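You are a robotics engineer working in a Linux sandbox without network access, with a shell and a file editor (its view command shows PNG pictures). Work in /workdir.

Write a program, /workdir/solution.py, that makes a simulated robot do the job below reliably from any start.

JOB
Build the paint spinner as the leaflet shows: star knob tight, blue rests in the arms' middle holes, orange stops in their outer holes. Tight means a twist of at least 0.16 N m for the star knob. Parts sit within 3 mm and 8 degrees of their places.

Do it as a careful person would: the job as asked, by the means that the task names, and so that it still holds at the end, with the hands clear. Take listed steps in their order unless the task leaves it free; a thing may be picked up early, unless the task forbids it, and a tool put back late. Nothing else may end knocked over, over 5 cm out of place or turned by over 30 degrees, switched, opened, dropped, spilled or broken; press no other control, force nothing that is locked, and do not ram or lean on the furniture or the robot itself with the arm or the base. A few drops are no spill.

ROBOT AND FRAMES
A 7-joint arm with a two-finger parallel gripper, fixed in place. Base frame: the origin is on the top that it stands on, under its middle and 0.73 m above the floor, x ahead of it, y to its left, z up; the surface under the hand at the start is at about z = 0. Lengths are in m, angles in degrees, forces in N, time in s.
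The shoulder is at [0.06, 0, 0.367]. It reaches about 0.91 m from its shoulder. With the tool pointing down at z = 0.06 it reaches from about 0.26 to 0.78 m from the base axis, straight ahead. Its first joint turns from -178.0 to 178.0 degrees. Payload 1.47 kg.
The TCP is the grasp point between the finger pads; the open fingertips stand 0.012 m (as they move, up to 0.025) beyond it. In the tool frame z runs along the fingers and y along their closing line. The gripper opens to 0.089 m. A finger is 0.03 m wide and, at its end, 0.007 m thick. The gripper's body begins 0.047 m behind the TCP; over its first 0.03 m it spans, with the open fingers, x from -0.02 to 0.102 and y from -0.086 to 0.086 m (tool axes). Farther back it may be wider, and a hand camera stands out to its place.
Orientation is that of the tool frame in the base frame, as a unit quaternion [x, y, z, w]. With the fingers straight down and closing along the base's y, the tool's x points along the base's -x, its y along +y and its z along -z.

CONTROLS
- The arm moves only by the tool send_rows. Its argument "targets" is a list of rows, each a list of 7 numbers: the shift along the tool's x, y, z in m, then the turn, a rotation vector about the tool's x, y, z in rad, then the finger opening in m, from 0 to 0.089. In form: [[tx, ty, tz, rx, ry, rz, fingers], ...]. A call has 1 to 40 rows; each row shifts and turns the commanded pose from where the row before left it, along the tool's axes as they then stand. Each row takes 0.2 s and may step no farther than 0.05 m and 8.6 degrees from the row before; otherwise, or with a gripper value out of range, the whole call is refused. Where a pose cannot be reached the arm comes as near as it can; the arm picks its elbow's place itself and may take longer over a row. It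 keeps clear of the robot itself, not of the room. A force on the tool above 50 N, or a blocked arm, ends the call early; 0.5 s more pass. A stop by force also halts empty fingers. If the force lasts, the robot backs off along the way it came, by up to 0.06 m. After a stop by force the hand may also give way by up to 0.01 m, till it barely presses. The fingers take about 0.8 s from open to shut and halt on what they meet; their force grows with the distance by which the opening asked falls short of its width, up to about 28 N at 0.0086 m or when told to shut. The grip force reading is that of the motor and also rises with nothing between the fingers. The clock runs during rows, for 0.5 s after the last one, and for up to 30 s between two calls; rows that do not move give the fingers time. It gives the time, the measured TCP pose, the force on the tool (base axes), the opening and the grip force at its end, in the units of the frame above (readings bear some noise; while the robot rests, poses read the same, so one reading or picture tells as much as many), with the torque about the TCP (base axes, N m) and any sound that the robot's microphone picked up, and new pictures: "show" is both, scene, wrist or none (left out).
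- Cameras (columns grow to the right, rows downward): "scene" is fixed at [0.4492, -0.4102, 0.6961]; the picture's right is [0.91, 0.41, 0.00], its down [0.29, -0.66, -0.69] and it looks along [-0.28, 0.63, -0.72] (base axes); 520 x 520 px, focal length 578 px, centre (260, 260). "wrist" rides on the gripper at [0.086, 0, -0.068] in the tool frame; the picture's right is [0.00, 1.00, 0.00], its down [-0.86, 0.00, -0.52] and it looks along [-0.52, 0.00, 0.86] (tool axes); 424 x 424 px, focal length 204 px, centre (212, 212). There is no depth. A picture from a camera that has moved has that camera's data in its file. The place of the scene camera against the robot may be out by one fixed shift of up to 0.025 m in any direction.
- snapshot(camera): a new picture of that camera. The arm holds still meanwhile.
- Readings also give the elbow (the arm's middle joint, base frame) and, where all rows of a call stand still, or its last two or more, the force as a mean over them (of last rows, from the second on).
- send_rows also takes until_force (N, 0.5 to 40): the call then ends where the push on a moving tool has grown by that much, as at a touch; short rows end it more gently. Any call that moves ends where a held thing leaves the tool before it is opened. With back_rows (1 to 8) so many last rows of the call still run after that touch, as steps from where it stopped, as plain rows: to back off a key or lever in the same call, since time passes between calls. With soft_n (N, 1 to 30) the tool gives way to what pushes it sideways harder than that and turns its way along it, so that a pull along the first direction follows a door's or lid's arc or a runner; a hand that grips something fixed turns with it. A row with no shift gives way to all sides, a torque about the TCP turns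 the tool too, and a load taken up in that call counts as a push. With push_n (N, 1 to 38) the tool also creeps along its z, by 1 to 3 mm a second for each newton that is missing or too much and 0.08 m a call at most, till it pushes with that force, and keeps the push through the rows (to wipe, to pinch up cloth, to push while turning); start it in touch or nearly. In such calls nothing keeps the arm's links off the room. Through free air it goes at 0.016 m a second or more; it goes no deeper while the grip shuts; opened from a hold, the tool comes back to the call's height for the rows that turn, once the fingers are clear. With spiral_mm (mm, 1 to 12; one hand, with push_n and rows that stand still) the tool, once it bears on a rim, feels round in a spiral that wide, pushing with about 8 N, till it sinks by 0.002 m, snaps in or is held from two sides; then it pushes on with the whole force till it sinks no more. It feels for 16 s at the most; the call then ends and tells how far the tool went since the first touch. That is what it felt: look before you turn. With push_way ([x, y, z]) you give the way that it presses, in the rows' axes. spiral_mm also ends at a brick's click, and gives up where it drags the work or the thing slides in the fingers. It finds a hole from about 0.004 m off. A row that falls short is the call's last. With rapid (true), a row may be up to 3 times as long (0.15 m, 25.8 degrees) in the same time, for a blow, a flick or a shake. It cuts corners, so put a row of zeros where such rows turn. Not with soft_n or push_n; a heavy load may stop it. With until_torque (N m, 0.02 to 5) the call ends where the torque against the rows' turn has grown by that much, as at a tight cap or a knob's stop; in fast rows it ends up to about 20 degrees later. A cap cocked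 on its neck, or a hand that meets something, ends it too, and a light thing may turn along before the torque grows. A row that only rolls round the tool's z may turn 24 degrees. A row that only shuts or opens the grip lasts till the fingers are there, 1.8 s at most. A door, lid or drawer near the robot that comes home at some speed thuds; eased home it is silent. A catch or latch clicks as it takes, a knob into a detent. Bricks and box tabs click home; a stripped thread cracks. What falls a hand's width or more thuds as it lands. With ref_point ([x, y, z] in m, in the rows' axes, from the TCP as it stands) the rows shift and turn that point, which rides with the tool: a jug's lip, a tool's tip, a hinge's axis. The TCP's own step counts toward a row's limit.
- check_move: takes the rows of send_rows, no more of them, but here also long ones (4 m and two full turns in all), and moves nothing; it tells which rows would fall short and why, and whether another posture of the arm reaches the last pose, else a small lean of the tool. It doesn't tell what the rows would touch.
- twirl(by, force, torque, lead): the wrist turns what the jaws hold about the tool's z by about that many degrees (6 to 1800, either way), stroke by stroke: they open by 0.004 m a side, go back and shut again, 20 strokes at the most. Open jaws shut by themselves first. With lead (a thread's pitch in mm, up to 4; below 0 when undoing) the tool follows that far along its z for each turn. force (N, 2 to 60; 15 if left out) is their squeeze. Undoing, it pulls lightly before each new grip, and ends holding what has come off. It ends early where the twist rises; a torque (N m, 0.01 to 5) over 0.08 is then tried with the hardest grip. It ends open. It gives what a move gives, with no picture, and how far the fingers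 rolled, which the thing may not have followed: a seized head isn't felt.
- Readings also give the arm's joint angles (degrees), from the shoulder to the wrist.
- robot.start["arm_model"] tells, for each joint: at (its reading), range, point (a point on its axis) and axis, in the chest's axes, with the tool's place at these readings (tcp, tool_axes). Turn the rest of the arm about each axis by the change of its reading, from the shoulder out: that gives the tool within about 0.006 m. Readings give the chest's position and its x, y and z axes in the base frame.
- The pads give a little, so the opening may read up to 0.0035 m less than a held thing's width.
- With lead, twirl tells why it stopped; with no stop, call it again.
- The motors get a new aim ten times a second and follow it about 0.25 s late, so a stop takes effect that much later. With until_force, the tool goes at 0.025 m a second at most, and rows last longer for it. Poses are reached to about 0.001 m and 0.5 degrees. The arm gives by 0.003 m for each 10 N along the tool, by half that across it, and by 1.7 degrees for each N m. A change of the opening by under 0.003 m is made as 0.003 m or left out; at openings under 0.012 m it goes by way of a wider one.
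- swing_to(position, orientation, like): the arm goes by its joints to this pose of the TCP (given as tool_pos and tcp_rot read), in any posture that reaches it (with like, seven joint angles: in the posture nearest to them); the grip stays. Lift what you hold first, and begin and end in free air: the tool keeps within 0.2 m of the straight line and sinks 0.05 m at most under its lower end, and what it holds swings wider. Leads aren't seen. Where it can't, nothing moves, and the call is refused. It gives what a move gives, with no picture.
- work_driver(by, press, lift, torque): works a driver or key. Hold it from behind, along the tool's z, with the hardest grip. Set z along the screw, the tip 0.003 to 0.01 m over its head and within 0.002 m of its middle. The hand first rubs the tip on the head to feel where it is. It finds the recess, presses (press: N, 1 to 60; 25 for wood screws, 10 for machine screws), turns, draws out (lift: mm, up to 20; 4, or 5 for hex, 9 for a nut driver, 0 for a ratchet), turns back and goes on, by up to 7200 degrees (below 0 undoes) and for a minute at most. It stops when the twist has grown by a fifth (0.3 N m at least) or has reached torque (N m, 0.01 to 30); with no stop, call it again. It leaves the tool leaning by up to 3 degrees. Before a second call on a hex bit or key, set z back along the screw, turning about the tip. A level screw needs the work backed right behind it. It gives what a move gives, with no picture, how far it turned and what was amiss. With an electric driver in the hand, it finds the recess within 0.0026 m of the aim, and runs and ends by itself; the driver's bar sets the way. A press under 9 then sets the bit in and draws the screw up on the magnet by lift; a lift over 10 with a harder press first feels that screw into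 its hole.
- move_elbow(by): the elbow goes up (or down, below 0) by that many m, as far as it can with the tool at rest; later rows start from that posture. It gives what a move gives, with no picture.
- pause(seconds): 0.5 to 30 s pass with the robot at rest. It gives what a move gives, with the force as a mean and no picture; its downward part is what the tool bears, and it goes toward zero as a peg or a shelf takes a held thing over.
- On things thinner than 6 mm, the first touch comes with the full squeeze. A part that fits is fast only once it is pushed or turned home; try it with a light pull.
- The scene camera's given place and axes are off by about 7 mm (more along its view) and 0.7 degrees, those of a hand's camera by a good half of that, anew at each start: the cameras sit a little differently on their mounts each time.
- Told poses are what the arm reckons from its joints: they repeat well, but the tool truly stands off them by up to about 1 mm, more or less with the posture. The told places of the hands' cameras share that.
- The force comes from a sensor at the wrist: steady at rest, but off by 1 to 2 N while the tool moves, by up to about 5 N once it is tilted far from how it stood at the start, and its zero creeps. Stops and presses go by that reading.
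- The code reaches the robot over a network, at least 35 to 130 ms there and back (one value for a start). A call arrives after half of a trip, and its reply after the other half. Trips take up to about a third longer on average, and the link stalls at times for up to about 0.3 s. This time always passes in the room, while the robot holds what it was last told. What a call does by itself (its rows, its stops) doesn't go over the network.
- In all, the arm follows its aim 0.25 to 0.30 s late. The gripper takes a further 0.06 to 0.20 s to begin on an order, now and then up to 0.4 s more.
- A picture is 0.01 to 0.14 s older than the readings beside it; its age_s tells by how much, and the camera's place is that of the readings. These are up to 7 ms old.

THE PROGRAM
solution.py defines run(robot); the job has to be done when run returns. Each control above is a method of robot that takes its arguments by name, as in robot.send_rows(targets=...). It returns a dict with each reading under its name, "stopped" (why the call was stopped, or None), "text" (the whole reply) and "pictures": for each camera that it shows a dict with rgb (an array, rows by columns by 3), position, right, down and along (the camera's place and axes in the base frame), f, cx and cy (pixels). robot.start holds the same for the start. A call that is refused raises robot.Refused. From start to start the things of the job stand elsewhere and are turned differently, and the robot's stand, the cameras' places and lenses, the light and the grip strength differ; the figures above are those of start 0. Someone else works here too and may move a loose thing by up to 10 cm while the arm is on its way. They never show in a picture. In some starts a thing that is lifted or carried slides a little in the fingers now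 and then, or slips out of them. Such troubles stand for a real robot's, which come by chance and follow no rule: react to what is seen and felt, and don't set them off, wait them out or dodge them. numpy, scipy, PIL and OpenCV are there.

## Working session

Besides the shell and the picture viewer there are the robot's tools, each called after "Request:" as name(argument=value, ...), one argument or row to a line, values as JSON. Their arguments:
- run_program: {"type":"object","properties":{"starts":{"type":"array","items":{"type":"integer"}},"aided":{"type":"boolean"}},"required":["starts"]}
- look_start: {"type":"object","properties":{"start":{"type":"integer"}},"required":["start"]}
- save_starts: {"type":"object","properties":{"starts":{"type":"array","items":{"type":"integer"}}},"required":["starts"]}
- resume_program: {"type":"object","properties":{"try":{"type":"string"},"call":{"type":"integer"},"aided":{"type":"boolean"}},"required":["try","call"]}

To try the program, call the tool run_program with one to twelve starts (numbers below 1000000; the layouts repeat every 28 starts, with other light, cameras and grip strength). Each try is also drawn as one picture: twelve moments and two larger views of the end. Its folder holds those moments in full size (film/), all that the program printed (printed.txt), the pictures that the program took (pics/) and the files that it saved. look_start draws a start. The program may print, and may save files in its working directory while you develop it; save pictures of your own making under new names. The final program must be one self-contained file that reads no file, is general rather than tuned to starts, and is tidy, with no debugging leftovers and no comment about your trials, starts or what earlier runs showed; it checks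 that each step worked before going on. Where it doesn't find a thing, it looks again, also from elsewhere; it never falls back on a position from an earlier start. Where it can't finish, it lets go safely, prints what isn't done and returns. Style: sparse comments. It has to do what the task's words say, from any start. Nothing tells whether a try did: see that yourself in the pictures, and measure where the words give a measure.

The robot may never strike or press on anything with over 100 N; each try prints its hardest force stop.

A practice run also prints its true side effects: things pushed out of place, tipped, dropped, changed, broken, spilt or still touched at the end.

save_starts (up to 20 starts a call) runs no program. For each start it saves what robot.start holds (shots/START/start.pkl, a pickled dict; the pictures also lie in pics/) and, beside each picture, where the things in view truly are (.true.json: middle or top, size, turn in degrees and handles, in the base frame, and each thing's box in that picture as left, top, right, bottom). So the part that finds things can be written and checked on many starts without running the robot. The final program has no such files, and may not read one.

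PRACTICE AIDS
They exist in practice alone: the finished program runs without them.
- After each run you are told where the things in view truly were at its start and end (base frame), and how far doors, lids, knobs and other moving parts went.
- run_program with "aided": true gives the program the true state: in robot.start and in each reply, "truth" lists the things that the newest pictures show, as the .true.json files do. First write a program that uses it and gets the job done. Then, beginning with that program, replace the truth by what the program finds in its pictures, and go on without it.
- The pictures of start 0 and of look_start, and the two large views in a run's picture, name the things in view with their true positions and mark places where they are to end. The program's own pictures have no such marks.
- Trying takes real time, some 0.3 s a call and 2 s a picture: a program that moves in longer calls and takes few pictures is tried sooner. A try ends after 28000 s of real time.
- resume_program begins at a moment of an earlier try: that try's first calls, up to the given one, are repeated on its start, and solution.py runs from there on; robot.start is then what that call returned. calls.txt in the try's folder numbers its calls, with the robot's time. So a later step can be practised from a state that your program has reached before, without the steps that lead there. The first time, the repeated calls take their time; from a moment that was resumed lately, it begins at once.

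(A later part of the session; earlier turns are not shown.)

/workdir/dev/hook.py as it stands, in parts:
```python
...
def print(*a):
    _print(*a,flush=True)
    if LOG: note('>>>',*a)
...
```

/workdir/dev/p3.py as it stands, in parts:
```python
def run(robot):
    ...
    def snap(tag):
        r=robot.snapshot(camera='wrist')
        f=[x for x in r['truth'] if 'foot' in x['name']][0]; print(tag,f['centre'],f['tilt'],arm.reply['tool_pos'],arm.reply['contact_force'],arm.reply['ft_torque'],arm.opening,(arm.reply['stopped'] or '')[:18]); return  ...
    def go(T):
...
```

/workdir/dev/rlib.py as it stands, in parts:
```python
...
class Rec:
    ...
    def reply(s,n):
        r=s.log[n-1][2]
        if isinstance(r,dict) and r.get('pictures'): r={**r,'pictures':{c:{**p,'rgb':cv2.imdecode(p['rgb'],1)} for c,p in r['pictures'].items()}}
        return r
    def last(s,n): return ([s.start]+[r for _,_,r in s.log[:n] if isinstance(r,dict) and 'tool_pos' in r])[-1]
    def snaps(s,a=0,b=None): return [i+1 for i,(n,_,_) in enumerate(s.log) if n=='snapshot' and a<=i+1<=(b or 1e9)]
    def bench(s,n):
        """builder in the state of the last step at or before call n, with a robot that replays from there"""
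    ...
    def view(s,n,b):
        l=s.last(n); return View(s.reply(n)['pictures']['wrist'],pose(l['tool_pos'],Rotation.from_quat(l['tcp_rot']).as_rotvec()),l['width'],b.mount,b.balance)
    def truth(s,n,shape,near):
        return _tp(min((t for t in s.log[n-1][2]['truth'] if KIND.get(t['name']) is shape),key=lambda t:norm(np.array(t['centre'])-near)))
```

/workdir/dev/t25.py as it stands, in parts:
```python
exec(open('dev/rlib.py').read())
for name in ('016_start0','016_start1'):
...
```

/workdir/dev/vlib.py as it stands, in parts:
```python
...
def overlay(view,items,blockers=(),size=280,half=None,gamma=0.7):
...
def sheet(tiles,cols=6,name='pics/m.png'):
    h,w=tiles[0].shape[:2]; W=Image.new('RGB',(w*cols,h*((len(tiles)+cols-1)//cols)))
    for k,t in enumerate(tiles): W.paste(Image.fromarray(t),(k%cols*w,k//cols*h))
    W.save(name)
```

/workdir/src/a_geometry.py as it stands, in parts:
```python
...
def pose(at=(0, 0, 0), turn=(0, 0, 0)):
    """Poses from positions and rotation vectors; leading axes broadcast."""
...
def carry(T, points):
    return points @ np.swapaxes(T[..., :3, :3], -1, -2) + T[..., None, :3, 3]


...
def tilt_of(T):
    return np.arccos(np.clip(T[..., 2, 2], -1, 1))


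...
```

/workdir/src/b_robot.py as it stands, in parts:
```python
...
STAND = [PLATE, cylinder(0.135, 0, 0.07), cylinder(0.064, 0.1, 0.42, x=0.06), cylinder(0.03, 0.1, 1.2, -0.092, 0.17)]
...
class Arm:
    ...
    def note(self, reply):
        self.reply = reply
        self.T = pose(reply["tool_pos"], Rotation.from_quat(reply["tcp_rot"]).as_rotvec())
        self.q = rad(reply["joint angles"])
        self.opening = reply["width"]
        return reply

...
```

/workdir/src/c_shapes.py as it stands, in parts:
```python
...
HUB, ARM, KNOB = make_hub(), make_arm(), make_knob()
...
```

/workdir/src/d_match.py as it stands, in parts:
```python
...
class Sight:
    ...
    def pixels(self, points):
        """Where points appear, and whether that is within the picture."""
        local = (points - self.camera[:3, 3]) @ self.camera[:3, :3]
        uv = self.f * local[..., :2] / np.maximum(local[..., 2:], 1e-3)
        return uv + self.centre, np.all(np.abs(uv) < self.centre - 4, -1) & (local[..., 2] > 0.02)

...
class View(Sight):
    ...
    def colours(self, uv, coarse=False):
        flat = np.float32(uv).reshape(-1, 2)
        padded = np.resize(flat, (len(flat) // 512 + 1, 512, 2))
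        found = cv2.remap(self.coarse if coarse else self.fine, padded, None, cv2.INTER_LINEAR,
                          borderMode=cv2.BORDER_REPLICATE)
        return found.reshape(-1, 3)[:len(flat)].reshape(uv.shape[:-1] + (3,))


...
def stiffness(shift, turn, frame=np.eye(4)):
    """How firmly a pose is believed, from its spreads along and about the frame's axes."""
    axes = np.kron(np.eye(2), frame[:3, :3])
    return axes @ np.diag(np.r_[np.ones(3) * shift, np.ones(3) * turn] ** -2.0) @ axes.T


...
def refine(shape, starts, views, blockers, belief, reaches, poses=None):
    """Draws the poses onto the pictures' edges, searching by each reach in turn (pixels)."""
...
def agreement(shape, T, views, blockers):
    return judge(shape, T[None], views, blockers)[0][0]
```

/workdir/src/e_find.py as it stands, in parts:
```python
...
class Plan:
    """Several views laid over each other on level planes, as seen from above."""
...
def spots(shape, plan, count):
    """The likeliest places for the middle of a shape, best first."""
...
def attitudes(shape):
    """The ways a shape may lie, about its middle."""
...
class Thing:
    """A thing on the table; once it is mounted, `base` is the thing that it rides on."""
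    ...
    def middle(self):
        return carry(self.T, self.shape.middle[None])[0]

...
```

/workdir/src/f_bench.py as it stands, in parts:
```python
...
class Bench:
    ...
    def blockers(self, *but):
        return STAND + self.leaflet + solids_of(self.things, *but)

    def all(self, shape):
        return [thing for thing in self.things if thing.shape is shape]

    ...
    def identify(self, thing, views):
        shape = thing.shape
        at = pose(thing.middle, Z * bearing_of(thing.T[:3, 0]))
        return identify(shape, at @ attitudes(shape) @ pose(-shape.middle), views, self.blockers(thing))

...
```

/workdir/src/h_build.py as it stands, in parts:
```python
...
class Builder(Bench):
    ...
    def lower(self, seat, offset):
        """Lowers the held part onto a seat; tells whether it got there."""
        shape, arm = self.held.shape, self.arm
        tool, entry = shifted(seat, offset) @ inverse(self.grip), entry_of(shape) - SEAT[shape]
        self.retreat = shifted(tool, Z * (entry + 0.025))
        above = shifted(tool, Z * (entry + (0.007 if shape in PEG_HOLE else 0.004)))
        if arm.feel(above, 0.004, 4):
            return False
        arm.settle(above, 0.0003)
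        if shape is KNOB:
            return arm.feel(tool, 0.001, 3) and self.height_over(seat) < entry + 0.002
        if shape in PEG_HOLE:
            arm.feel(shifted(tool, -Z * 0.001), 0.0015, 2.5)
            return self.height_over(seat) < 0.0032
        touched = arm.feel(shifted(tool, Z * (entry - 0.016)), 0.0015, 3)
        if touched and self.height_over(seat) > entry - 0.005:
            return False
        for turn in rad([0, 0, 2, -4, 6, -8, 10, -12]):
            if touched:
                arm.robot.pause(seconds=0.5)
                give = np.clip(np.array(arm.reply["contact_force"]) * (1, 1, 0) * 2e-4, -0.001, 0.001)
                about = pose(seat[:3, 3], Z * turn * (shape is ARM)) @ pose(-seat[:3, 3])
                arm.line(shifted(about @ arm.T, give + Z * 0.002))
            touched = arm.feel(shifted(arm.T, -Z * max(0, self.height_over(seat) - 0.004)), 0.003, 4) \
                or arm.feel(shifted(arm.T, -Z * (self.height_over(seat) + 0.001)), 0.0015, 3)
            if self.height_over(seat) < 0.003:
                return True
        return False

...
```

Request:
run_program(
  starts=[1,2,13,14,16,23],
  aided=true,
)

```text
start 1: the program ran to its end; ended at 1059 s after 650 calls; force stops 0; side effects: none; picture: runs/021_start1/film.png
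truly, at the start (base frame, m): spinner foot middle [0.226, 0.184, 0.043], turned -45.0 degrees; spinner hub middle [0.079, 0.328, 0.024], turned -41.0 degrees; spinner arm middle [-0.008, 0.416, 0.015], turned 49.0 degrees; spinner arm middle [0.035, 0.379, 0.015], turned 49.0 degrees; blue canvas rest middle [0.303, -0.011, 0.027], turned -44.0 degrees; blue canvas rest middle [0.336, 0.023, 0.027], turned -44.0 degrees; blue canvas rest middle [0.37, 0.058, 0.027], turned -44.0 degrees; blue canvas rest middle [0.383, 0.126, 0.017], turned -47.0 degrees; orange canvas stop middle [0.339, -0.046, 0.034], turned -44.0 degrees; orange canvas stop middle [0.372, -0.012, 0.034], turned -44.0 degrees; orange canvas stop middle [0.406, 0.023, 0.034], turned -44.0 degrees; orange canvas stop middle [0.439, 0.057, 0.034], turned -44.0 degrees; star knob middle [0.162, 0.409, 0.02], turned 4.0 degrees; red tea towel middle [0.56, -0.097, 0.019], its own corners [[0.561, -0.046, 0.001], [0.475, -0.085, 0.024], [0.479, -0.14, 0.003], [0.655, -0.185, 0.001]], 33% lying open; peg board middle [0.371, 0.023, 0.011], turned -44.0 degrees
truly, at the end (base frame, m): spinner foot middle [0.247, 0.221, 0.043], turned -45.0 degrees; spinner hub middle [0.247, 0.221, 0.052], turned -114.0 degrees; spinner arm middle [0.247, 0.22, 0.065], turned 66.0 degrees; spinner arm middle [0.247, 0.221, 0.065], turned -24.0 degrees; blue canvas rest middle [0.279, 0.293, 0.077], turned 26.0 degrees; blue canvas rest middle [0.32, 0.189, 0.077], turned -65.0 degrees; blue canvas rest middle [0.174, 0.253, 0.077], turned -56.0 degrees; blue canvas rest middle [0.215, 0.147, 0.077], turned -88.0 degrees; orange canvas stop middle [0.348, 0.176, 0.084], turned -62.0 degrees; orange canvas stop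 middle [0.146, 0.265, 0.084], turned 111.0 degrees; orange canvas stop middle [0.203, 0.12, 0.084], turned -11.0 degrees; orange canvas stop middle [0.291, 0.321, 0.084], turned 21.0 degrees; star knob middle [0.247, 0.221, 0.085], turned -21.0 degrees; peg board middle [0.371, 0.023, 0.011], turned -44.0 degrees; spinner parts board middle [0.044, 0.371, 0.004], turned -41.0 degrees; spinner leaflet middle [0.466, 0.337, 0.133], turned -42.0 degrees
Trying again: the arm fell short: stopped in row 2: the held thing left the tool; the commanded pose is now the measured one
Trying again: no way to bring the orange stop to its seat
The paint spinner is built.
END calls 650 pictures 131

start 2: the program ran to its end; ended at 741 s after 509 calls; force stops 1, the hardest at 50 N; side effects: none; picture: runs/021_start2/film.png
truly, at the start (base frame, m): spinner foot middle [0.226, 0.184, 0.043], turned -45.0 degrees; thrust bearing middle [0.023, 0.27, 0.013], turned -55.0 degrees; spinner hub middle [0.111, 0.316, 0.024], turned -22.0 degrees; spinner arm middle [0.024, 0.425, 0.015], turned 35.0 degrees; spinner arm middle [0.056, 0.379, 0.015], turned 35.0 degrees; blue canvas rest middle [0.252, -0.025, 0.017], turned 80.0 degrees; blue canvas rest middle [0.33, 0.018, 0.027], turned -45.0 degrees; blue canvas rest middle [0.363, 0.052, 0.027], turned -45.0 degrees; blue canvas rest middle [0.361, 0.108, 0.017], turned 160.0 degrees; orange canvas stop middle [0.331, -0.051, 0.034], turned -45.0 degrees; orange canvas stop middle [0.365, -0.017, 0.034], turned -45.0 degrees; orange canvas stop middle [0.399, 0.017, 0.034], turned -45.0 degrees; orange canvas stop middle [0.457, 0.11, 0.008], turned 135.0 degrees; star knob middle [0.216, 0.376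, 0.02], turned -70.0 degrees; peg board middle [0.364, 0.018, 0.011], turned -45.0 degrees; spinner leaflet middle [0.385, 0.43, 0.133], turned -46.0 degrees
truly, at the end (base frame, m): spinner foot middle [0.239, 0.23, 0.043], turned -43.0 degrees; spinner hub middle [0.239, 0.229, 0.052], turned -19.0 degrees; spinner arm middle [0.238, 0.229, 0.065], turned 71.0 degrees; spinner arm middle [0.239, 0.23, 0.065], turned -19.0 degrees; blue canvas rest middle [0.252, -0.025, 0.017], turned 80.0 degrees; blue canvas rest middle [0.33, 0.018, 0.027], turned -45.0 degrees; blue canvas rest middle [0.363, 0.052, 0.027], turned -45.0 degrees; blue canvas rest middle [0.361, 0.108, 0.017], turned 160.0 degrees; orange canvas stop middle [0.331, -0.051, 0.034], turned -45.0 degrees; orange canvas stop middle [0.365, -0.017, 0.034], turned -45.0 degrees; orange canvas stop middle [0.399, 0.017, 0.034], turned -45.0 degrees; orange canvas stop middle [0.457, 0.11, 0.008], turned 135.0 degrees; star knob middle [0.239, 0.23, 0.085], turned -117.0 degrees; spinner leaflet middle [0.385, 0.43, 0.133], turned -46.0 degrees; spinner parts board middle [0.063, 0.369, 0.004], turned -55.0 degrees; yellow t-shirt middle [-0.054, 0.575, 0.031], its own corners (two of the hem, then the upper outer ends) [[-0.084, 0.589, 0.009], [-0.071, 0.566, 0.001], [-0.073, 0.472, 0.001], [-0.002, 0.664, 0.002]], the middle of its top edge [-0.011, 0.556, 0.002], 21% lying open
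Trying again: the star knob does not sit in its place
Trying again: the star knob is not where it was
Trying again: the star knob is not where it was
Trying again: the star knob is not where it was
Trying again: the star knob is not where it was
Trying again: the star knob is not where it was
Trying again: no place to look at the star knob from
Trying again: no place to look at the star knob from
Trying again: no place to look at the star knob from
Trying again: no place to look at the star knob from
Trying again: no place to look at the star knob from
Trying again: no place to look at the star knob from
Trying again: no place to look at the star knob from
Trying again: no place to look at the star knob from
Trying again: no place to look at the star knob from
Trying again: no place to look at the star knob from
Trying again: no place to look at the star knob from
Trying again: no place to look at the star knob from
Trying again: no place to look at the star knob from
Trying again: no place to look at the star knob from
Trying again: no place to look at the star knob from
Trying again: no place to look at the star knob from
Trying again: no place to look at the star knob from
Trying again: no place to look at the star knob from
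Trying again: no place to look at the star knob from
Trying again: no place to look at the star knob from
Trying again: no place to look at the star knob from
Trying again: no place to look at the star knob from
Trying again: no place to look at the star knob from
Trying again: no place to look at the star knob from
Not mounted: 1 star knob, 4 blue rest, 4 orange stop.
END calls 509 pictures 111

start 13: the program ran to its end; ended at 1060 s after 632 calls; force stops 0; side effects: none; picture: runs/021_start13/film.png
truly, at the start (base frame, m): spinner foot middle [0.438, -0.028, 0.043], turned -45.0 degrees; thrust bearing middle [0.247, 0.052, 0.013], turned -45.0 degrees; spinner hub middle [0.317, 0.099, 0.024], turned -149.0 degrees; spinner arm middle [0.251, 0.253, 0.015], turned -139.0 degrees; spinner arm middle [0.261, 0.165, 0.015], turned 45.0 degrees; blue canvas rest middle [0.477, -0.218, 0.025], turned -112.0 degrees; blue canvas rest middle [0.542, -0.194, 0.027], turned -45.0 degrees; blue canvas rest middle [0.576, -0.16, 0.027], turned -45.0 degrees; blue canvas rest middle [0.585, -0.08, 0.014], turned -99.0 degrees; orange canvas stop middle [0.543, -0.263, 0.034], turned -45.0 degrees; orange canvas stop middle [0.577, -0.229, 0.034], turned -45.0 degrees; orange canvas stop middle [0.611, -0.195, 0.034], turned -45.0 degrees; orange canvas stop middle [0.645, -0.161, 0.034], turned -45.0 degrees; star knob middle [0.429, 0.225, 0.017], turned 137.0 degrees; peg board middle [0.576, -0.194, 0.011], turned -45.0 degrees
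truly, at the end (base frame, m): spinner foot middle [0.438, -0.028, 0.043], turned -45.0 degrees; spinner hub middle [0.439, -0.028, 0.052], turned 178.0 degrees; spinner arm middle [0.439, -0.028, 0.065], turned 178.0 degrees; spinner arm middle [0.438, -0.028, 0.065], turned -92.0 degrees; blue canvas rest middle [0.359, -0.026, 0.077], turned -92.0 degrees; blue canvas rest middle [0.518, -0.031, 0.077], turned -29.0 degrees; blue canvas rest middle [0.437, -0.109, 0.077], turned -118.0 degrees; blue canvas rest middle [0.441, 0.051, 0.077], turned -46.0 degrees; orange canvas stop middle [0.549, -0.033, 0.084], turned -42.0 degrees; orange canvas stop middle [0.435, -0.138, 0.084], turned -145.0 degrees; orange canvas stop middle [0.442, 0.081, 0.084], turned 43.0 degrees; orange canvas stop middle [0.329, -0.025, 0.084], turned -42.0 degrees; star knob middle [0.438, -0.028, 0.085], turned 105.0 degrees; spinner parts board middle [0.269, 0.157, 0.004], turned -45.0 degrees; peg board middle [0.576, -0.194, 0.011], turned -45.0 degrees; spinner leaflet middle [0.704, 0.145, 0.133], turned -49.0 degrees
Trying again: the fingers missed the arm
Trying again: the arm is not where it was
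Trying again: the star knob is not where it was
The paint spinner is built.
END calls 632 pictures 132

start 14: the program ran to its end; ended at 956 s after 562 calls; force stops 0; side effects: none; picture: runs/021_start14/film.png
truly, at the start (base frame, m): spinner foot middle [0.226, 0.184, 0.043], turned -45.0 degrees; thrust bearing middle [0.181, 0.445, 0.011], turned 157.0 degrees; spinner hub middle [0.07, 0.334, 0.024], turned -44.0 degrees; spinner arm middle [-0.011, 0.427, 0.015], turned 46.0 degrees; spinner arm middle [0.029, 0.388, 0.015], turned 46.0 degrees; blue canvas rest middle [0.243, -0.023, 0.017], turned -94.0 degrees; blue canvas rest middle [0.33, 0.018, 0.027], turned -45.0 degrees; blue canvas rest middle [0.445, 0.004, 0.017], turned -78.0 degrees; blue canvas rest middle [0.397, 0.086, 0.027], turned -45.0 degrees; orange canvas stop middle [0.331, -0.051, 0.034], turned -45.0 degrees; orange canvas stop middle [0.365, -0.017, 0.034], turned -45.0 degrees; orange canvas stop middle [0.399, 0.017, 0.034], turned -45.0 degrees; orange canvas stop middle [0.455, 0.091, 0.01], turned -48.0 degrees; star knob middle [0.134, 0.398, 0.02], turned -44.0 degrees; peg board middle [0.364, 0.018, 0.011], turned -45.0 degrees; red tea towel middle [0.56, -0.097, 0.019], its own corners [[0.561, -0.046, 0.001], [0.475, -0.085, 0.024], [0.479, -0.14, 0.003], [0.655, -0.185, 0.001]], 33% lying open
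truly, at the end (base frame, m): spinner foot middle [0.256, 0.213, 0.043], turned -45.0 degrees; spinner hub middle [0.256, 0.213, 0.052], turned -121.0 degrees; spinner arm middle [0.256, 0.213, 0.065], turned 59.0 degrees; spinner arm middle [0.256, 0.213, 0.065], turned -31.0 degrees; blue canvas rest middle [0.324, 0.172, 0.077], turned -148.0 degrees; blue canvas rest middle [0.187, 0.254, 0.077], turned 108.0 degrees; blue canvas rest middle [0.296, 0.281, 0.077], turned -23.0 degrees; blue canvas rest middle [0.215, 0.144, 0.077], turned -3.0 degrees; orange canvas stop middle [0.35, 0.157, 0.084], turned -72.0 degrees; orange canvas stop middle [0.161, 0.269, 0.084], turned 105.0 degrees; orange canvas stop middle [0.2, 0.118, 0.084], turned 13.0 degrees; orange canvas stop middle [0.312, 0.307, 0.084], turned -119.0 degrees; star knob middle [0.256, 0.213, 0.085], turned -90.0 degrees; peg board middle [0.364, 0.018, 0.011], turned -45.0 degrees; spinner leaflet middle [0.477, 0.33, 0.133], turned -55.0 degrees; red tea towel middle [0.56, -0.097, 0.019], its own corners [[0.561, -0.046, 0.001], [0.475, -0.085, 0.024], [0.479, -0.14, 0.003], [0.655, -0.185, 0.001]], 33% lying open
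Trying again: no way to bring the star knob to its seat
The paint spinner is built.
END calls 562 pictures 107

start 16: the program ran to its end; ended at 432 s after 277 calls; force stops 0; side effects: none; picture: runs/021_start16/film.png
truly, at the start (base frame, m): spinner foot middle [0.33, 0.29, 0.043], turned 0.0 degrees; thrust bearing middle [0.125, 0.445, 0.013], turned -93.0 degrees; spinner hub middle [0.19, 0.329, 0.022], turned -147.0 degrees; spinner arm middle [0.019, 0.324, 0.015], turned 87.0 degrees; spinner arm middle [0.074, 0.321, 0.015], turned 87.0 degrees; blue canvas rest middle [0.611, 0.189, 0.017], turned -15.0 degrees; blue canvas rest middle [0.52, 0.246, 0.027], turned 0.0 degrees; blue canvas rest middle [0.52, 0.294, 0.027], turned 0.0 degrees; blue canvas rest middle [0.48, 0.36, 0.017], turned 52.0 degrees; orange canvas stop middle [0.57, 0.198, 0.034], turned 0.0 degrees; orange canvas stop middle [0.57, 0.246, 0.034], turned 0.0 degrees; orange canvas stop middle [0.57, 0.294, 0.034], turned 0.0 degrees; orange canvas stop middle [0.57, 0.342, 0.034], turned 0.0 degrees; star knob middle [0.246, 0.421, 0.012], turned 176.0 degrees; spinner parts board middle [0.086, 0.32, 0.004], turned -3.0 degrees; spinner leaflet middle [0.427, 0.599, 0.133], turned 2.0 degrees
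truly, at the end (base frame, m): spinner foot middle [0.33, 0.29, 0.043], turned 0.0 degrees; spinner hub middle [0.33, 0.29, 0.052], turned -91.0 degrees; spinner arm middle [0.33, 0.29, 0.065], turned 89.0 degrees; spinner arm middle [0.33, 0.29, 0.065], turned -1.0 degrees; blue canvas rest middle [0.611, 0.189, 0.017], turned -15.0 degrees; blue canvas rest middle [0.52, 0.246, 0.027], turned 0.0 degrees; blue canvas rest middle [0.52, 0.294, 0.027], turned 0.0 degrees; blue canvas rest middle [0.48, 0.36, 0.017], turned 52.0 degrees; orange canvas stop middle [0.57, 0.198, 0.034], turned 0.0 degrees; orange canvas stop middle [0.57, 0.246, 0.034], turned 0.0 degrees; orange canvas stop middle [0.57, 0.294, 0.034], turned 0.0 degrees; orange canvas stop middle [0.57, 0.342, 0.034], turned 0.0 degrees; star knob middle [0.107, 0.392, 0.023], turned 7.0 degrees
Trying again: the star knob is not where it was
Trying again: no place to look at the star knob from
Trying again: no place to look at the star knob from
Trying again: no place to look at the star knob from
Trying again: no place to look at the star knob from
Trying again: no place to look at the star knob from
Trying again: no place to look at the star knob from
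Trying again: no place to look at the star knob from
Trying again: no place to look at the star knob from
Trying again: no place to look at the star knob from
Trying again: no place to look at the star knob from
Trying again: no place to look at the star knob from
Trying again: no place to look at the star knob from
Trying again: no place to look at the star knob from
Trying again: no place to look at the star knob from
Trying again: no place to look at the star knob from
Trying again: no place to look at the star knob from
Trying again: no place to look at the star knob from
Trying again: no place to look at the star knob from
Trying again: no place to look at the star knob from
Trying again: no place to look at the star knob from
Trying again: no place to look at the star knob from
Trying again: no place to look at the star knob from
Trying again: no place to look at the star knob from
Trying again: no place to look at the star knob from
Trying again: no place to look at the star knob from
Trying again: no place to look at the star knob from
Trying again: no place to look at the star knob from
Trying again: no place to look at the star knob from
Trying again: no place to look at the star knob from
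Not mounted: 1 star knob, 4 blue rest, 4 orange stop.
END calls 277 pictures 59

start 23: the program ran to its end; ended at 1662 s after 617 calls; force stops 2, the hardest at 50 N; side effects: none; picture: runs/021_start23/film.png
truly, at the start (base frame, m): spinner foot middle [0.226, 0.184, 0.043], turned -45.0 degrees; thrust bearing middle [0.107, 0.296, 0.013], turned 42.0 degrees; spinner hub middle [0.215, 0.427, 0.022], turned -27.0 degrees; spinner arm middle [0.014, 0.453, 0.013], turned -135.0 degrees; spinner arm middle [0.059, 0.373, 0.015], turned 45.0 degrees; blue canvas rest middle [0.261, -0.031, 0.017], turned -79.0 degrees; blue canvas rest middle [0.33, 0.018, 0.027], turned -45.0 degrees; blue canvas rest middle [0.461, 0.042, 0.025], turned 130.0 degrees; blue canvas rest middle [0.432, 0.102, 0.017], turned 155.0 degrees; orange canvas stop middle [0.331, -0.051, 0.034], turned -45.0 degrees; orange canvas stop middle [0.365, -0.017, 0.034], turned -45.0 degrees; orange canvas stop middle [0.399, 0.017, 0.034], turned -45.0 degrees; orange canvas stop middle [0.372, 0.12, 0.024], turned -168.0 degrees; star knob middle [0.163, 0.381, 0.02], turned -45.0 degrees; peg board middle [0.364, 0.018, 0.011], turned -45.0 degrees; red tea towel middle [0.56, -0.097, 0.019], its own corners [[0.561, -0.046, 0.001], [0.475, -0.085, 0.024], [0.479, -0.14, 0.003], [0.655, -0.185, 0.001]], 33% lying open
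truly, at the end (base frame, m): spinner foot middle [0.31, 0.225, 0.043], turned -39.0 degrees; spinner hub middle [0.31, 0.225, 0.052], turned 169.0 degrees; spinner arm middle [0.31, 0.225, 0.065], turned 79.0 degrees; spinner arm middle [0.31, 0.225, 0.065], turned -11.0 degrees; blue canvas rest middle [0.296, 0.146, 0.077], turned -30.0 degrees; blue canvas rest middle [0.388, 0.21, 0.077], turned -55.0 degrees; blue canvas rest middle [0.325, 0.304, 0.077], turned -137.0 degrees; blue canvas rest middle [0.232, 0.241, 0.077], turned 107.0 degrees; orange canvas stop middle [0.331, 0.333, 0.084], turned 42.0 degrees; orange canvas stop middle [0.418, 0.204, 0.084], turned -53.0 degrees; orange canvas stop middle [0.29, 0.116, 0.084], turned 31.0 degrees; orange canvas stop middle [0.203, 0.247, 0.084], turned 161.0 degrees; star knob middle [0.31, 0.225, 0.085], turned -51.0 degrees; peg board middle [0.364, 0.018, 0.011], turned -45.0 degrees; spinner leaflet middle [0.458, 0.395, 0.133], turned -45.0 degrees; spinner parts board middle [0.067, 0.364, 0.004], turned -45.0 degrees
Trying again: the fingers missed the foot
Trying again: the star knob does not come tight
Trying again: the star knob does not come tight
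The paint spinner is built.
END calls 617 pictures 112
```

```bash
cd /workdir; cat > dev/lg.sh <<'EOF'
#!/bin/bash
# lg.sh run from to : log lines between call numbers
awk -v a=$2 -v b=$3 '{ if (match($0,/^\[[0-9]+/)) n=substr($0,2,RLENGTH-1)+0; if (n>=a && n<=b) print }' /workdir/runs/$1/log.txt | sed 's/ \+/ /g; s/tilt 0\/0//g; s/\[ /[/g; s/ \]/]/g; s/Trying again/TA/' | cut -c1-${4:-170} | uniq
EOF
chmod +x dev/lg.sh; grep -n ">>>\|stop " runs/021_start2/log.txt | head -5; dev/lg.sh 021_start2 225 400 | head -50
```

```text
9:   stop 46 send_rows stopped in row 6: the force on the tool passed its [-0.2, 1.3, 0.2] [0.2285, 0.1868, 0.0738]
61:   stop 242 twirl the twist at the wrist rose to the torque asked fo [-0.2, 0.0, -0.4] [0.2389, 0.2284, 0.1081]
65:>>> Trying again: the star knob does not sit in its place
69:>>> Trying again: the star knob is not where it was
75:>>> Trying again: the star knob is not where it was
[227 347s] grasp star knob tool az 109 lean 0 side 0 grip [-0.7 0. 35.] pitch -0.0 w 0.0348
[233 354s] in hand 0.20 err [1.1 -0. 0.4] tilt 2/0 tool az 56 lean 0 side 0 grip [-0.7 -0.1 35.5] pitch 2.0 w 0.0348
[233 354s] spinner 1 True err [-0. -0.9 0.3] |err [-0.2 -0.5 0.3] tilt 179/0 yaw -89.9|err [-0.5 -0.7 0.3] tilt 1/0 yaw 0.1
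[239 362s] lower True 7.5 [0.3, 2.8, -2.2] [0. -0. 0.]
 twirl [0.2386, 0.2291, 0.1126] 0.0512 stops so far: 1, the hardest at 50 N; fingers rolled: 720.0; strokes: 6
 twirl [0.2387, 0.2288, 0.1098] 0.0512 stops so far: 1, the hardest at 50 N; fingers rolled: 720.0; strokes: 6
 stop 242 twirl the twist at the wrist rose to the torque asked fo [-0.2, 0.0, -0.4] [0.2389, 0.2284, 0.1081]
 twirl [0.2389, 0.2284, 0.1081] 0.0517 stops so far: 1, the hardest at 50 N; fingers rolled: 658.0; strokes: 6; stopped: the twist at the wrist rose to the torque asked f
[249 532s] spinner 2 True err [-0. -1.1 0.5] |err [-0.1 -0.7 1.1] tilt 180/180 yaw 0.3|err [0.7 -0.1 -0.1] tilt 1/0 yaw 0.4
[249 532s] seat star knob None 0.13 err [0.2 -0.6 -0.2] tilt 4/0 true [239. 230. 85.]
>>> TA: the star knob does not sit in its place
[263 543s] spinner 7 True err [-0. -0.9 1.3] |err [0.8 -0.1 0.9] tilt 179/0 yaw -89.8|err [0.7 -0.1 0.9]  yaw 0.3
[263 543s] stock {} leaflet 3 cloths 7
[267 557s] identify star knob 2 0.10 err [-374. -345.6 -53.8] tilt 55/0 true [239. 230. 85.]
>>> TA: the star knob is not where it was
[283 574s] spinner 8 True err [-0. -1.4 0.1] |err [1. -0.2 -0.1] tilt 178/0 yaw -89.8|err [1.2 -0.4 0.2] tilt 1/0 yaw 0.3
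[283 574s] stock {} leaflet 3 cloths 7
[288 588s] identify star knob 2 0.30 err [-16. -58. -64.9] tilt 113/0 true [239. 230. 85.]
[290 591s] identify star knob 3 0.22 err [-17.7 -56.2 -69.1] tilt 88/0 true [239. 230. 85.]
[293 595s] identify star knob 3 0.18 err [-15.4 -58.1 -68.2] tilt 86/0 true [239. 230. 85.]
>>> TA: the star knob is not where it was
[307 610s] spinner 7 True err [-0.1 -0.6 0.3] |err [-0.2 -0.8 0.4] tilt 178/180 yaw 0.3|err [0.5 0.3 0.3] tilt 1/0 yaw 0.2
[307 610s] stock {} leaflet 3 cloths 6
[311 626s] identify star knob 2 0.04 err [-463. -326. -52.8]  true [239. 230. 85.]
>>> TA: the star knob is not where it was
[325 641s] spinner 7 True err [-0.2 -1.4 1.2] |err [0.5 -0.5 0.5] tilt 178/0 yaw -89.8|err [0.4 -0.4 0.8] tilt 2/0 yaw 0.3
[325 641s] stock {} leaflet 3 cloths 7
[329 657s] identify star knob 2 0.08 err [-243.6 343.1 -70.6]  true [239. 230. 85.]
>>> TA: the star knob is not where it was
[345 673s] spinner 8 True err [-0.3 -0.8 0.4] |err [0.6 0.3 0.4] tilt 178/0 yaw -90.0|err [0.5 0.3 0.4] tilt 2/0 yaw 0.3
[345 673s] stock {} leaflet 3 cloths 7
[349 690s] identify star knob 2 0.03 err [-525.7 -369.9 -72.7]  true [239. 230. 85.]
>>> TA: the star knob is not where it was
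[363 703s] spinner 7 True err [0.3 -1.2 0.1] |err [1. -0.2 0.1] tilt 178/0 yaw -89.9|err [0.8 -0.2 0.1] tilt 2/0 yaw 0.2
[363 703s] stock {} leaflet 3 cloths 6
 REFUSED 364 swing_to it found no way there; nothing moved
 REFUSED 365 swing_to it found no way there; nothing moved
 REFUSED 366 swing_to it found no way there; nothing moved
 REFUSED 367 swing_to it found no way there; nothing moved
 REFUSED 368 swing_to it found no way there; nothing moved
 REFUSED 369 swing_to it found no way there; nothing moved
>>> TA: no place to look at the star knob from
 REFUSED 370 swing_to it found no way there; nothing moved
 REFUSED 371 swing_to it found no way there; nothing moved
 REFUSED 372 swing_to it found no way there; nothing moved
 REFUSED 373 swing_to it found no way there; nothing moved
 REFUSED 374 swing_to it found no way there; nothing moved
 REFUSED 375 swing_to it found no way there; nothing moved
>>> TA: no place to look at the star knob from
 REFUSED 376 swing_to it found no way there; nothing moved
```

```bash
cd /workdir; dev/lg.sh 021_start16 170 400 | head -40; echo; grep -B12 -A3 ">>> Trying" runs/021_start23/log.txt | sed 's/ \+/ /g; s/tilt 0\/0//g' | cut -c1-170
```

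```text
[172 259s] in hand 0.71 err [-0.1 0.3 -0.7] tilt 14/14 yaw 0.2 tool az 89 lean 0 side 0 grip [45.3 0.1 16.] pitch -14.0 w 0.028
[172 259s] spinner 1 True err [0. -0.5 -0.2] |err [-0.3 -0.9 -0.9]  yaw 0.1
[176 263s] in hand 0.65 err [-0.1 -0.3 -0.6]  yaw 0.1 tool az 89 lean -14 side 1 grip [45.3 0.1 16.3] pitch -13.7 w 0.028
[176 263s] spinner 1 True err [0.2 -0.7 0.1] |err [-0.2 -1. -0.6]  yaw 0.1
[184 275s] lower True 2.0 [0.0, 0.3, 1.0] [0. -0. 0.]
[191 283s] spinner 2 True err [-0.1 -0.6 0.3] |err [0.2 -0.6 0.]  yaw 0.2
[191 283s] seat arm -0.4 0.74 err [-0. 0.1 -0.1]  yaw 0.0 true [330. 289. 65.]
[191 283s] MOUNTED arm
[195 289s] identify arm 2 0.80 err [0.7 0.2 -0.2] tilt 180/180 yaw -0.1 true [74. 321. 15.]
[199 292s] confirm err [0.8 -0.1 -0.2] tilt 180/180 yaw -0.3 true [74. 321. 15.]
[204 300s] grasp arm tool az 87 lean -0 side 0 grip [45.1 0. 13.2] pitch 180.0 w 0.028
[210 306s] in hand 0.73 err [-0.1 0.5 0.2] tilt 164/164 yaw -0.0 tool az -1 lean 0 side 0 grip [41.5 0.1 1.3] pitch 164.1 w 0.028
[210 306s] spinner 1 True err [0. -0.2 -0.1] |err [-0.1 0.7 -0.5]  yaw 0.1
[214 311s] in hand 0.68 err [0.8 0. -0.] tilt 180/179 yaw 0.1 tool az -1 lean -16 side -0 grip [41.5 0.1 1.4] pitch 164.1 w 0.028
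[214 311s] spinner 1 True err [0.1 -0.2 -0.] |err [0.1 0.5 -0.4]  yaw 0.1
[222 323s] lower True -0.3 [0.0, 0.0, -0.3] [-0. 0. 0.]
[229 331s] spinner 2 True err [0.4 -0.8 0.1] |err [0.2 -0.3 -0.1]  yaw -0.0
[229 331s] seat arm -0.7 0.75 err [0.1 -0.1 -0.6] tilt 180/0 yaw -89.9 true [330. 290. 65.]
[229 331s] MOUNTED arm
[233 336s] identify star knob 2 0.59 err [-0.1 0.1 -0.2] tilt 180/180 true [246. 421. 12.]
[238 347s] confirm err [0. -0.1 -0.1] tilt 180/180 true [246. 421. 12.]
[242 353s] grasp star knob tool az -34 lean 45 side -0 grip [2.5 0. 11.4] pitch -135.0 w 0.0348
[245 355s] in hand 0.41 err [0.7 -0.6 -0.2] tilt 180/180 tool az -34 lean 45 side 0 grip [3. 0.1 11.2] pitch -135.4 w 0.0348
[253 371s] put down tool az 45 lean -35 side -0 grip [3. 0.1 11.2] pitch -135.4 w 0.0424
[257 377s] identify star knob 2 0.26 err [-2. -3.2 -4.3] tilt 14/66 true [107. 392. 23.]
[259 380s] identify star knob 3 0.24 err [-8.5 -6.5 4.2] tilt 116/66 true [107. 392. 23.]
[261 385s] identify star knob 3 0.27 err [-8.2 -6.4 4.4] tilt 115/66 true [107. 392. 23.]
>>> TA: the star knob is not where it was
[275 399s] spinner 7 True err [0.3 -0.2 0.4] |err [0. 0. -0.8] tilt 179/0 yaw -89.9|err [0.1 0.1 -0.6] tilt 1/0 yaw -0.1
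[275 399s] stock {} leaflet 3 cloths 3
>>> TA: no place to look at the star knob from
>>> Not mounted: 1 star knob, 4 blue rest, 4 orange stop.
>>> END calls 277 pictures 59

[21 46s] identify arm 3 0.51 err [ 0.9 0.2 -2.7] tilt 180/180 yaw 0.4 true [ 59. 373. 15.]
[28 60s] identify arm 3 0.68 err [-0.2 -0.5 -3.9] tilt 30/31 yaw 0.1 true [ 14. 453. 13.]
[32 68s] identify foot 2 0.45 err [ 0.6 1.3 -1. ]  true [226. 184. 43.]
[32 68s] camera [2.6 2.2 0.3] [ 0.2 -0.2 -0.3]
[32 68s] stock {} leaflet 3 cloths 6
[36 90s] spinner 2 True err [ 0.1 -0.5 1.1] 
[40 94s] confirm err [ 0. -0.4 0.9]  true [226. 184. 43.]
>>> Trying again: the fingers missed the foot
[55 116s] spinner 2 False err [-84. -41.4 0.9] 
[55 116s] spinner 1 True err [0.8 0.7 0.8] 
[59 122s] spinner 2 True err [ 0.1 -0.3 0.8] 
--
[221 355s] spinner 1 True err [-0.1 -0.5 0.6] |err [-0. -0.5 0.7] tilt 180/0 yaw 90.0|err [ 0.1 -0.8 0.6]  yaw -0.1
[227 362s] lower True 13.9 [0.2, 0.7, 0.0] [ 0. -0. 0.]
 twirl [0.3097, 0.2244, 0.1199] 0.0517 fingers rolled: 720.0; strokes: 6
 twirl [0.3099, 0.2244, 0.1189] 0.0517 fingers rolled: 720.0; strokes: 6
 stop 230 twirl the force on the tool passed its limit at 50 N (th [-0.1, -0.1, -0.7] [0.3115, 0.2235, 0.1245]
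 twirl [0.3115, 0.2235, 0.1245] 0.0 stops so far: 1, the hardest at 50 N; stopped: the force on the tool passed its limit at 50 N (the readings are from after the stop); 
 stop 231 twirl the jaws are shut, and hold nothing [0.0, 0.2, -0.2] [0.3127, 0.2233, 0.1244]
 twirl [0.3127, 0.2233, 0.1244] 0.0 stops so far: 1, the hardest at 50 N; fingers rolled: 0.0; strokes: 0; stopped: the jaws are shut, and hold nothing
 stop 232 twirl the jaws are shut, and hold nothing [0.1, 0.1, -0.5] [0.3127, 0.2233, 0.1244]
 twirl [0.3127, 0.2233, 0.1244] 0.0 stops so far: 1, the hardest at 50 N; fingers rolled: 0.0; strokes: 0; stopped: the jaws are shut, and hold nothing
 stop 233 twirl the jaws are shut, and hold nothing [0.2, 0.2, -0.4] [0.3127, 0.2233, 0.1244]
 twirl [0.3127, 0.2233, 0.1244] 0.0 stops so far: 1, the hardest at 50 N; fingers rolled: 0.0; strokes: 0; stopped: the jaws are shut, and hold nothing
>>> Trying again: the star knob does not come tight
[240 524s] identify star knob 2 0.57 err [0.2 0.1 1.3]  true [310. 225. 86.]
[244 529s] confirm err [0.5 0. 1.4]  true [310. 225. 86.]
[248 536s] grasp star knob tool az 47 lean -0 side -0 grip [-1. 0. 34.9] pitch -0.0 w 0.0348
--
[258 718s] spinner 1 True err [ 0.2 -0.2 0.4] |err [ 0.3 -0.1 0.4] tilt 180/0 yaw -90.0|err [ 0.4 -0.5 0.3]  yaw -0.1
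[264 726s] lower True 12.7 [-0.5, 1.8, -1.2] [ 0. -0. 0.]
 twirl [0.3106, 0.2242, 0.1184] 0.0517 stops so far: 1, the hardest at 50 N; fingers rolled: 720.0; strokes: 6
 twirl [0.3102, 0.2242, 0.1178] 0.0517 stops so far: 1, the hardest at 50 N; fingers rolled: 720.0; strokes: 6
 stop 267 twirl the force on the tool passed its limit at 50 N (th [0.0, 0.3, -0.6] [0.3099, 0.2263, 0.1247]
 twirl [0.3099, 0.2263, 0.1247] 0.0 stops so far: 2, the hardest at 50 N; stopped: the force on the tool passed its limit at 50 N (the readings are from after the stop); 
 stop 268 twirl the jaws are shut, and hold nothing [0.0, 0.2, -0.6] [0.3097, 0.2264, 0.1248]
 twirl [0.3097, 0.2264, 0.1248] 0.0 stops so far: 2, the hardest at 50 N; fingers rolled: 0.0; strokes: 0; stopped: the jaws are shut, and hold nothing
 stop 269 twirl the jaws are shut, and hold nothing [0.2, 0.2, -0.4] [0.3097, 0.2264, 0.1248]
 twirl [0.3097, 0.2264, 0.1248] 0.0 stops so far: 2, the hardest at 50 N; fingers rolled: 0.0; strokes: 0; stopped: the jaws are shut, and hold nothing
 stop 270 twirl the jaws are shut, and hold nothing [0.0, 0.4, -0.5] [0.3097, 0.2264, 0.1248]
 twirl [0.3097, 0.2264, 0.1248] 0.0 stops so far: 2, the hardest at 50 N; fingers rolled: 0.0; strokes: 0; stopped: the jaws are shut, and hold nothing
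>>> Trying again: the star knob does not come tight
[277 890s] identify star knob 2 0.60 err [ 0.1 -0.1 0.1]  true [310. 225. 87.]
[281 895s] confirm err [ 0.4 -0.4 0.2]  true [310. 225. 87.]
[285 902s] grasp star knob tool az 43 lean -0 side 0 grip [ 0.1 -0. 34.7] pitch 0.0 w 0.0348
```

```bash
cd /workdir; export OMP_NUM_THREADS=1 OPENBLAS_NUM_THREADS=1; cat > dev/t26.py <<'EOF'
exec(open('dev/rlib.py').read())
tiles=[]
r=Rec('021_start2'); b=r.bench(240)
for n in r.snaps(215,250):
    v=r.view(n,b); T=r.truth(n,KNOB,(.24,.23,.1)); T=refine(KNOB,T[None],[v],[],stiffness(.001,(.02,.02,.3)),(3,2,2))[0]
    tiles.append(overlay(v,[(KNOB,T)],size=300,half=45,gamma=.55)); print(n,agreement(KNOB,T,[v],[]),v.colours(v.pixels(carry(T,KNOB.middle[None]))[0]))
r=Rec('021_start16'); b=r.bench(240)
for n in r.snaps(250,262):
    v=r.view(n,b); T=r.truth(n,KNOB,(.24,.23,.1))
    tiles.append(overlay(v,[(KNOB,T)],size=300,half=45,gamma=.55)); print(n,agreement(KNOB,T,[v],[]),v.colours(v.pixels(carry(T,KNOB.middle[None]))[0]))
tiles.append(cv2.resize(r.reply(n)['pictures']['wrist']['rgb'],(300,300)))
sheet(tiles,4)
r=Rec('021_start2')
for n in range(42,50): print(n,r.log[n-1][0],{k:v for k,v in r.log[n-1][1].items() if k!='targets'},len(r.log[n-1][1].get('targets',[])),[r.reply(n).get(k) for k in('tool_pos','contact_force','ft_torque','width')])
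print(r.reply(46)['stopped'], r.last(363)['joint angles'],r.last(363)['tool_pos'], r.log[363][1])
EOF
python3 dev/t26.py; dev/lg.sh 021_start2 36 75
```

```text
216 0.554420662874392 [[18.2 14.9 14.7]]
218 0.5332998248114409 [[56.8 55.6 56.3]]
222 0.6444100396505171 [[19.3 16.8 14.8]]
233 0.43490253847216465 [[23.5 20.7 19.9]]
247 0.5978471557110302 [[37.2 34.5 33.4]]
249 0.520634933660994 [[16.9 12.4 10.2]]
255 0.052104677584184 [[14.  11.5  6.8]]
257 0.10176154464208265 [[25.3 21.  18.4]]
259 0.03976858546119065 [[28.5 25.8 25. ]]
261 0.13550229738134648 [[28.1 25.3 23.7]]
42 send_rows {'until_force': 6} 16 [[0.228, 0.1844, 0.0772], [0.3, -0.1, -0.2], [0.01, 0.04, 0.0], 0.026]
43 send_rows {} 1 [[0.2263, 0.1838, 0.0773], [0.1, 0.3, -0.4], [-0.05, 0.01, -0.01], 0.026]
44 send_rows {'until_force': 5} 3 [[0.2273, 0.1836, 0.0735], [0.0, -0.2, 0.2], [0.03, -0.01, 0.0], 0.026]
45 send_rows {} 1 [[0.2269, 0.1831, 0.0735], [-1.6, -2.2, 1.4], [0.05, 0.02, -0.06], 0.0116]
46 send_rows {'until_force': 35, 'push_n': 10, 'push_way': [3.171459414115647e-17, 1.182868646345836e-16, -1.0000000000000002]} 23 [[0.2285, 0.1868, 0.0738], [-0.2, 1.3, 0.2], [0.05, -0.05, 0.07], 0.0116]
47 send_rows {} 1 [[0.2283, 0.1847, 0.0739], [0.1, 0.2, 0.1], [-0.03, 0.0, 0.0], 0.0304]
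48 send_rows {} 9 [[0.2273, 0.185, 0.1396], [0.3, 0.0, -0.1], [0.01, 0.03, -0.01], 0.0304]
49 send_rows {} 2 [[0.229, 0.1844, 0.1799], [0.2, 0.3, -0.1], [-0.05, 0.02, 0.0], 0.0304]
stopped in row 6: the force on the tool passed its limit at 50 N (the readings are from after the stop); the commanded pose is now the measured one [73.1, -30.8, 2.0, 148.3, 1.2, 42.7, -0.8] [0.1605, 0.3771, 0.35] {'position': [-0.2233004182788628, -0.1004026516818832, 0.08281254235229507], 'like': [-160.4856406673919, 6.550845916499962, 0.00012387971194229139, 162.8845321765614, -7.708337225715196e-05, 10.564621906963188, 82.71351993553735], 'orientation': [0.5239781889668853, 0.8517316816268977, 1.9635821144330312e-16, -3.693215101578252e-17]}
[36 80s] spinner 2 True err [0.4 -0.6 0.5] 
[40 85s] confirm err [0.7 -0.2 0.6]  true [226. 184. 43.]
[45 95s] grasp foot tool az -30 lean 0 side 0 grip [-0.7 -0. 72.9] pitch 0.2 w 0.0116
 stop 46 send_rows stopped in row 6: the force on the tool passed its [-0.2, 1.3, 0.2] [0.2285, 0.1868, 0.0738]
[53 106s] spinner 2 True err [-0.3 -0.2 0.6] 
[53 106s] slid [23. 39.8 0.] 65 err [-0.3 -0.2 0.6]  true [228. 187. 43.]
[57 110s] spinner 2 True err [-0.4 -0.4 0.7] 
[61 112s] confirm err [-0. 0.2 0.5]  true [228. 187. 43.]
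[66 122s] grasp foot tool az -15 lean -0 side 0 grip [0.2 0. 72.6] pitch 0.2 w 0.0121
[74 138s] spinner 2 True err [0.2 -0.8 0.6] 
[74 138s] slid [11.9 44.4 0.] 70 err [0.2 -0.8 0.6]  true [239. 230. 43.]
```

View /workdir/pics/m.png

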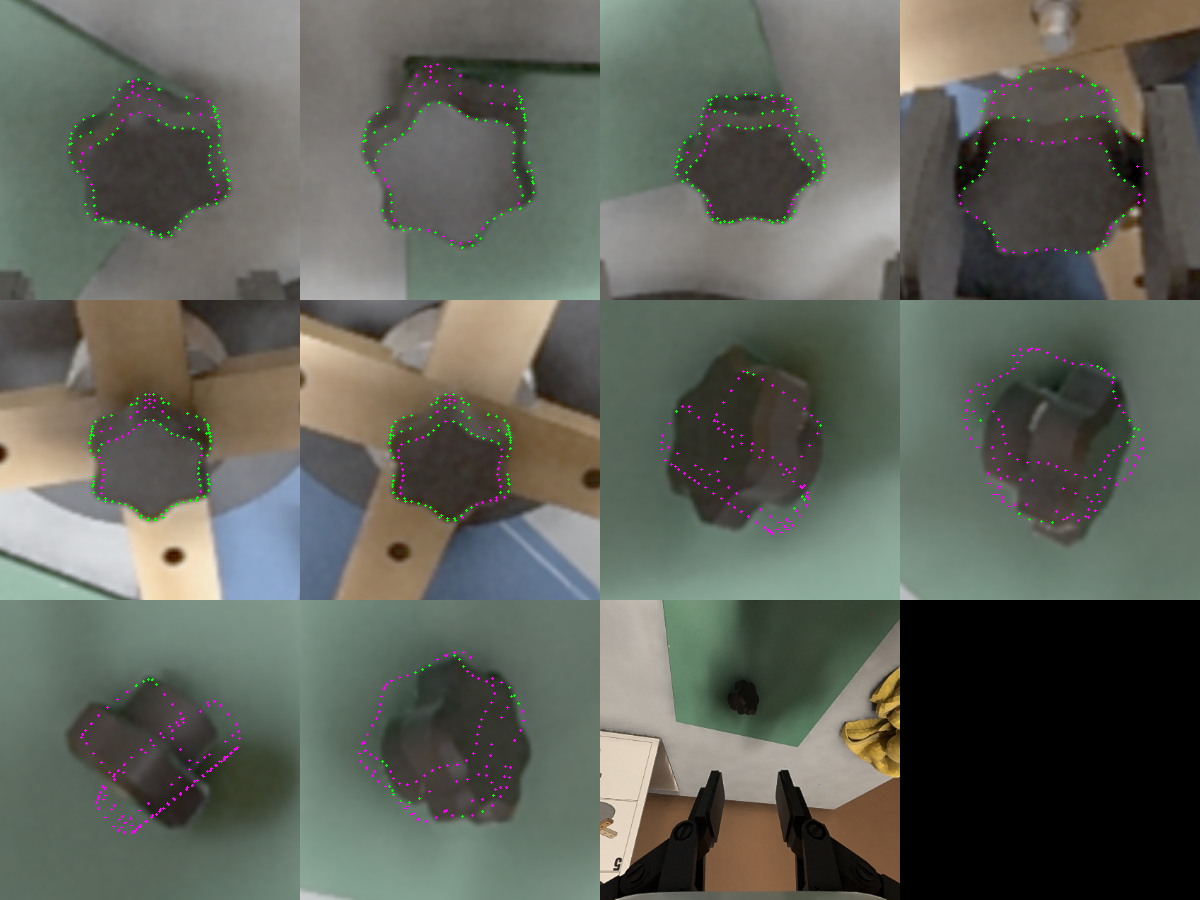

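```bash
cd /workdir; export OMP_NUM_THREADS=1 OPENBLAS_NUM_THREADS=1; cat > dev/t27.py <<'EOF'
exec(open('dev/rlib.py').read())
tiles=[]
r=Rec('021_start16'); b=r.bench(240)
vs=[r.view(n,b) for n in r.snaps(250,262)]; print(r.snaps(250,262))
c=np.array([.107,.392,.023]); bl=b.blockers(b.all(KNOB)[0])
print(r.last(249)['tool_pos'],r.last(250)['tool_pos'],r.last(251)['tool_pos'])
for off in ([0,0,0],[.004,0,0],[0,.004,0],[-.004,-.003,0],[.008,0,0]):
  for V in (vs[:2],vs[:3]):
    t0=time.time(); T,s=identify(KNOB,pose(c+off)@attitudes(KNOB)@pose(-KNOB.middle),V,bl); print(off,len(V),f'{s:.2f}',np.degrees(tilt_of(T)),(Thing(KNOB,T).middle-c)*1000,time.time()-t0)
    if off==[0,0,0] and len(V)==3: tiles+=[overlay(v,[(KNOB,T)],size=300,half=45,gamma=.55) for v in vs]
p=Plan(vs[:2],STAND,c[:2]-.13,c[:2]+.13); print([(T[:3,3]*1000-c*1000,s) for T,s in spots(KNOB,p,3)])
sheet(tiles,4)
EOF
python3 dev/t27.py
```

```text
[255, 257, 259, 261]
[0.1108, 0.3913, 0.0483] [0.1115, 0.3922, 0.0396] [0.1113, 0.3922, 0.0397]
[0, 0, 0] 2 0.49 66.32122293552479 [-0.8  0.1  0.1] 0.5771896839141846
[0, 0, 0] 3 0.45 66.23840663888471 [-0.5  0.2 -0.6] 0.8913111686706543
[0.004, 0, 0] 2 0.38 63.13118625318802 [-0.4  0.1 -1.1] 0.5696291923522949
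[0.004, 0, 0] 3 0.45 65.98432627786738 [-0.6  0.2 -0.6] 0.874863862991333
[0, 0.004, 0] 2 0.49 66.38277721202373 [-0.7  0.1  0. ] 0.57073974609375
[0, 0.004, 0] 3 0.45 66.22766001250274 [-0.6  0.2 -0.7] 0.8491413593292236
[-0.004, -0.003, 0] 2 0.49 66.35468021577158 [-0.7  0.1  0. ] 0.6289029121398926
[-0.004, -0.003, 0] 3 0.45 66.16727893937632 [-0.6  0.2 -0.6] 0.8767127990722656
[0.008, 0, 0] 2 0.24 0.011118304130239483 [  3.4  -2.7 -12.7] 0.5702643394470215
[0.008, 0, 0] 3 0.21 18.23232094180394 [  1.6  -2.7 -10.1] 0.8571107387542725
[(array([ -2.5,   0. , -13. ]), np.float32(1.0570824)), (array([125. , -82.5,   0. ]), np.float32(0.7614409)), (array([ 95., 125.,   0.]), np.float32(0.58840746))]
```

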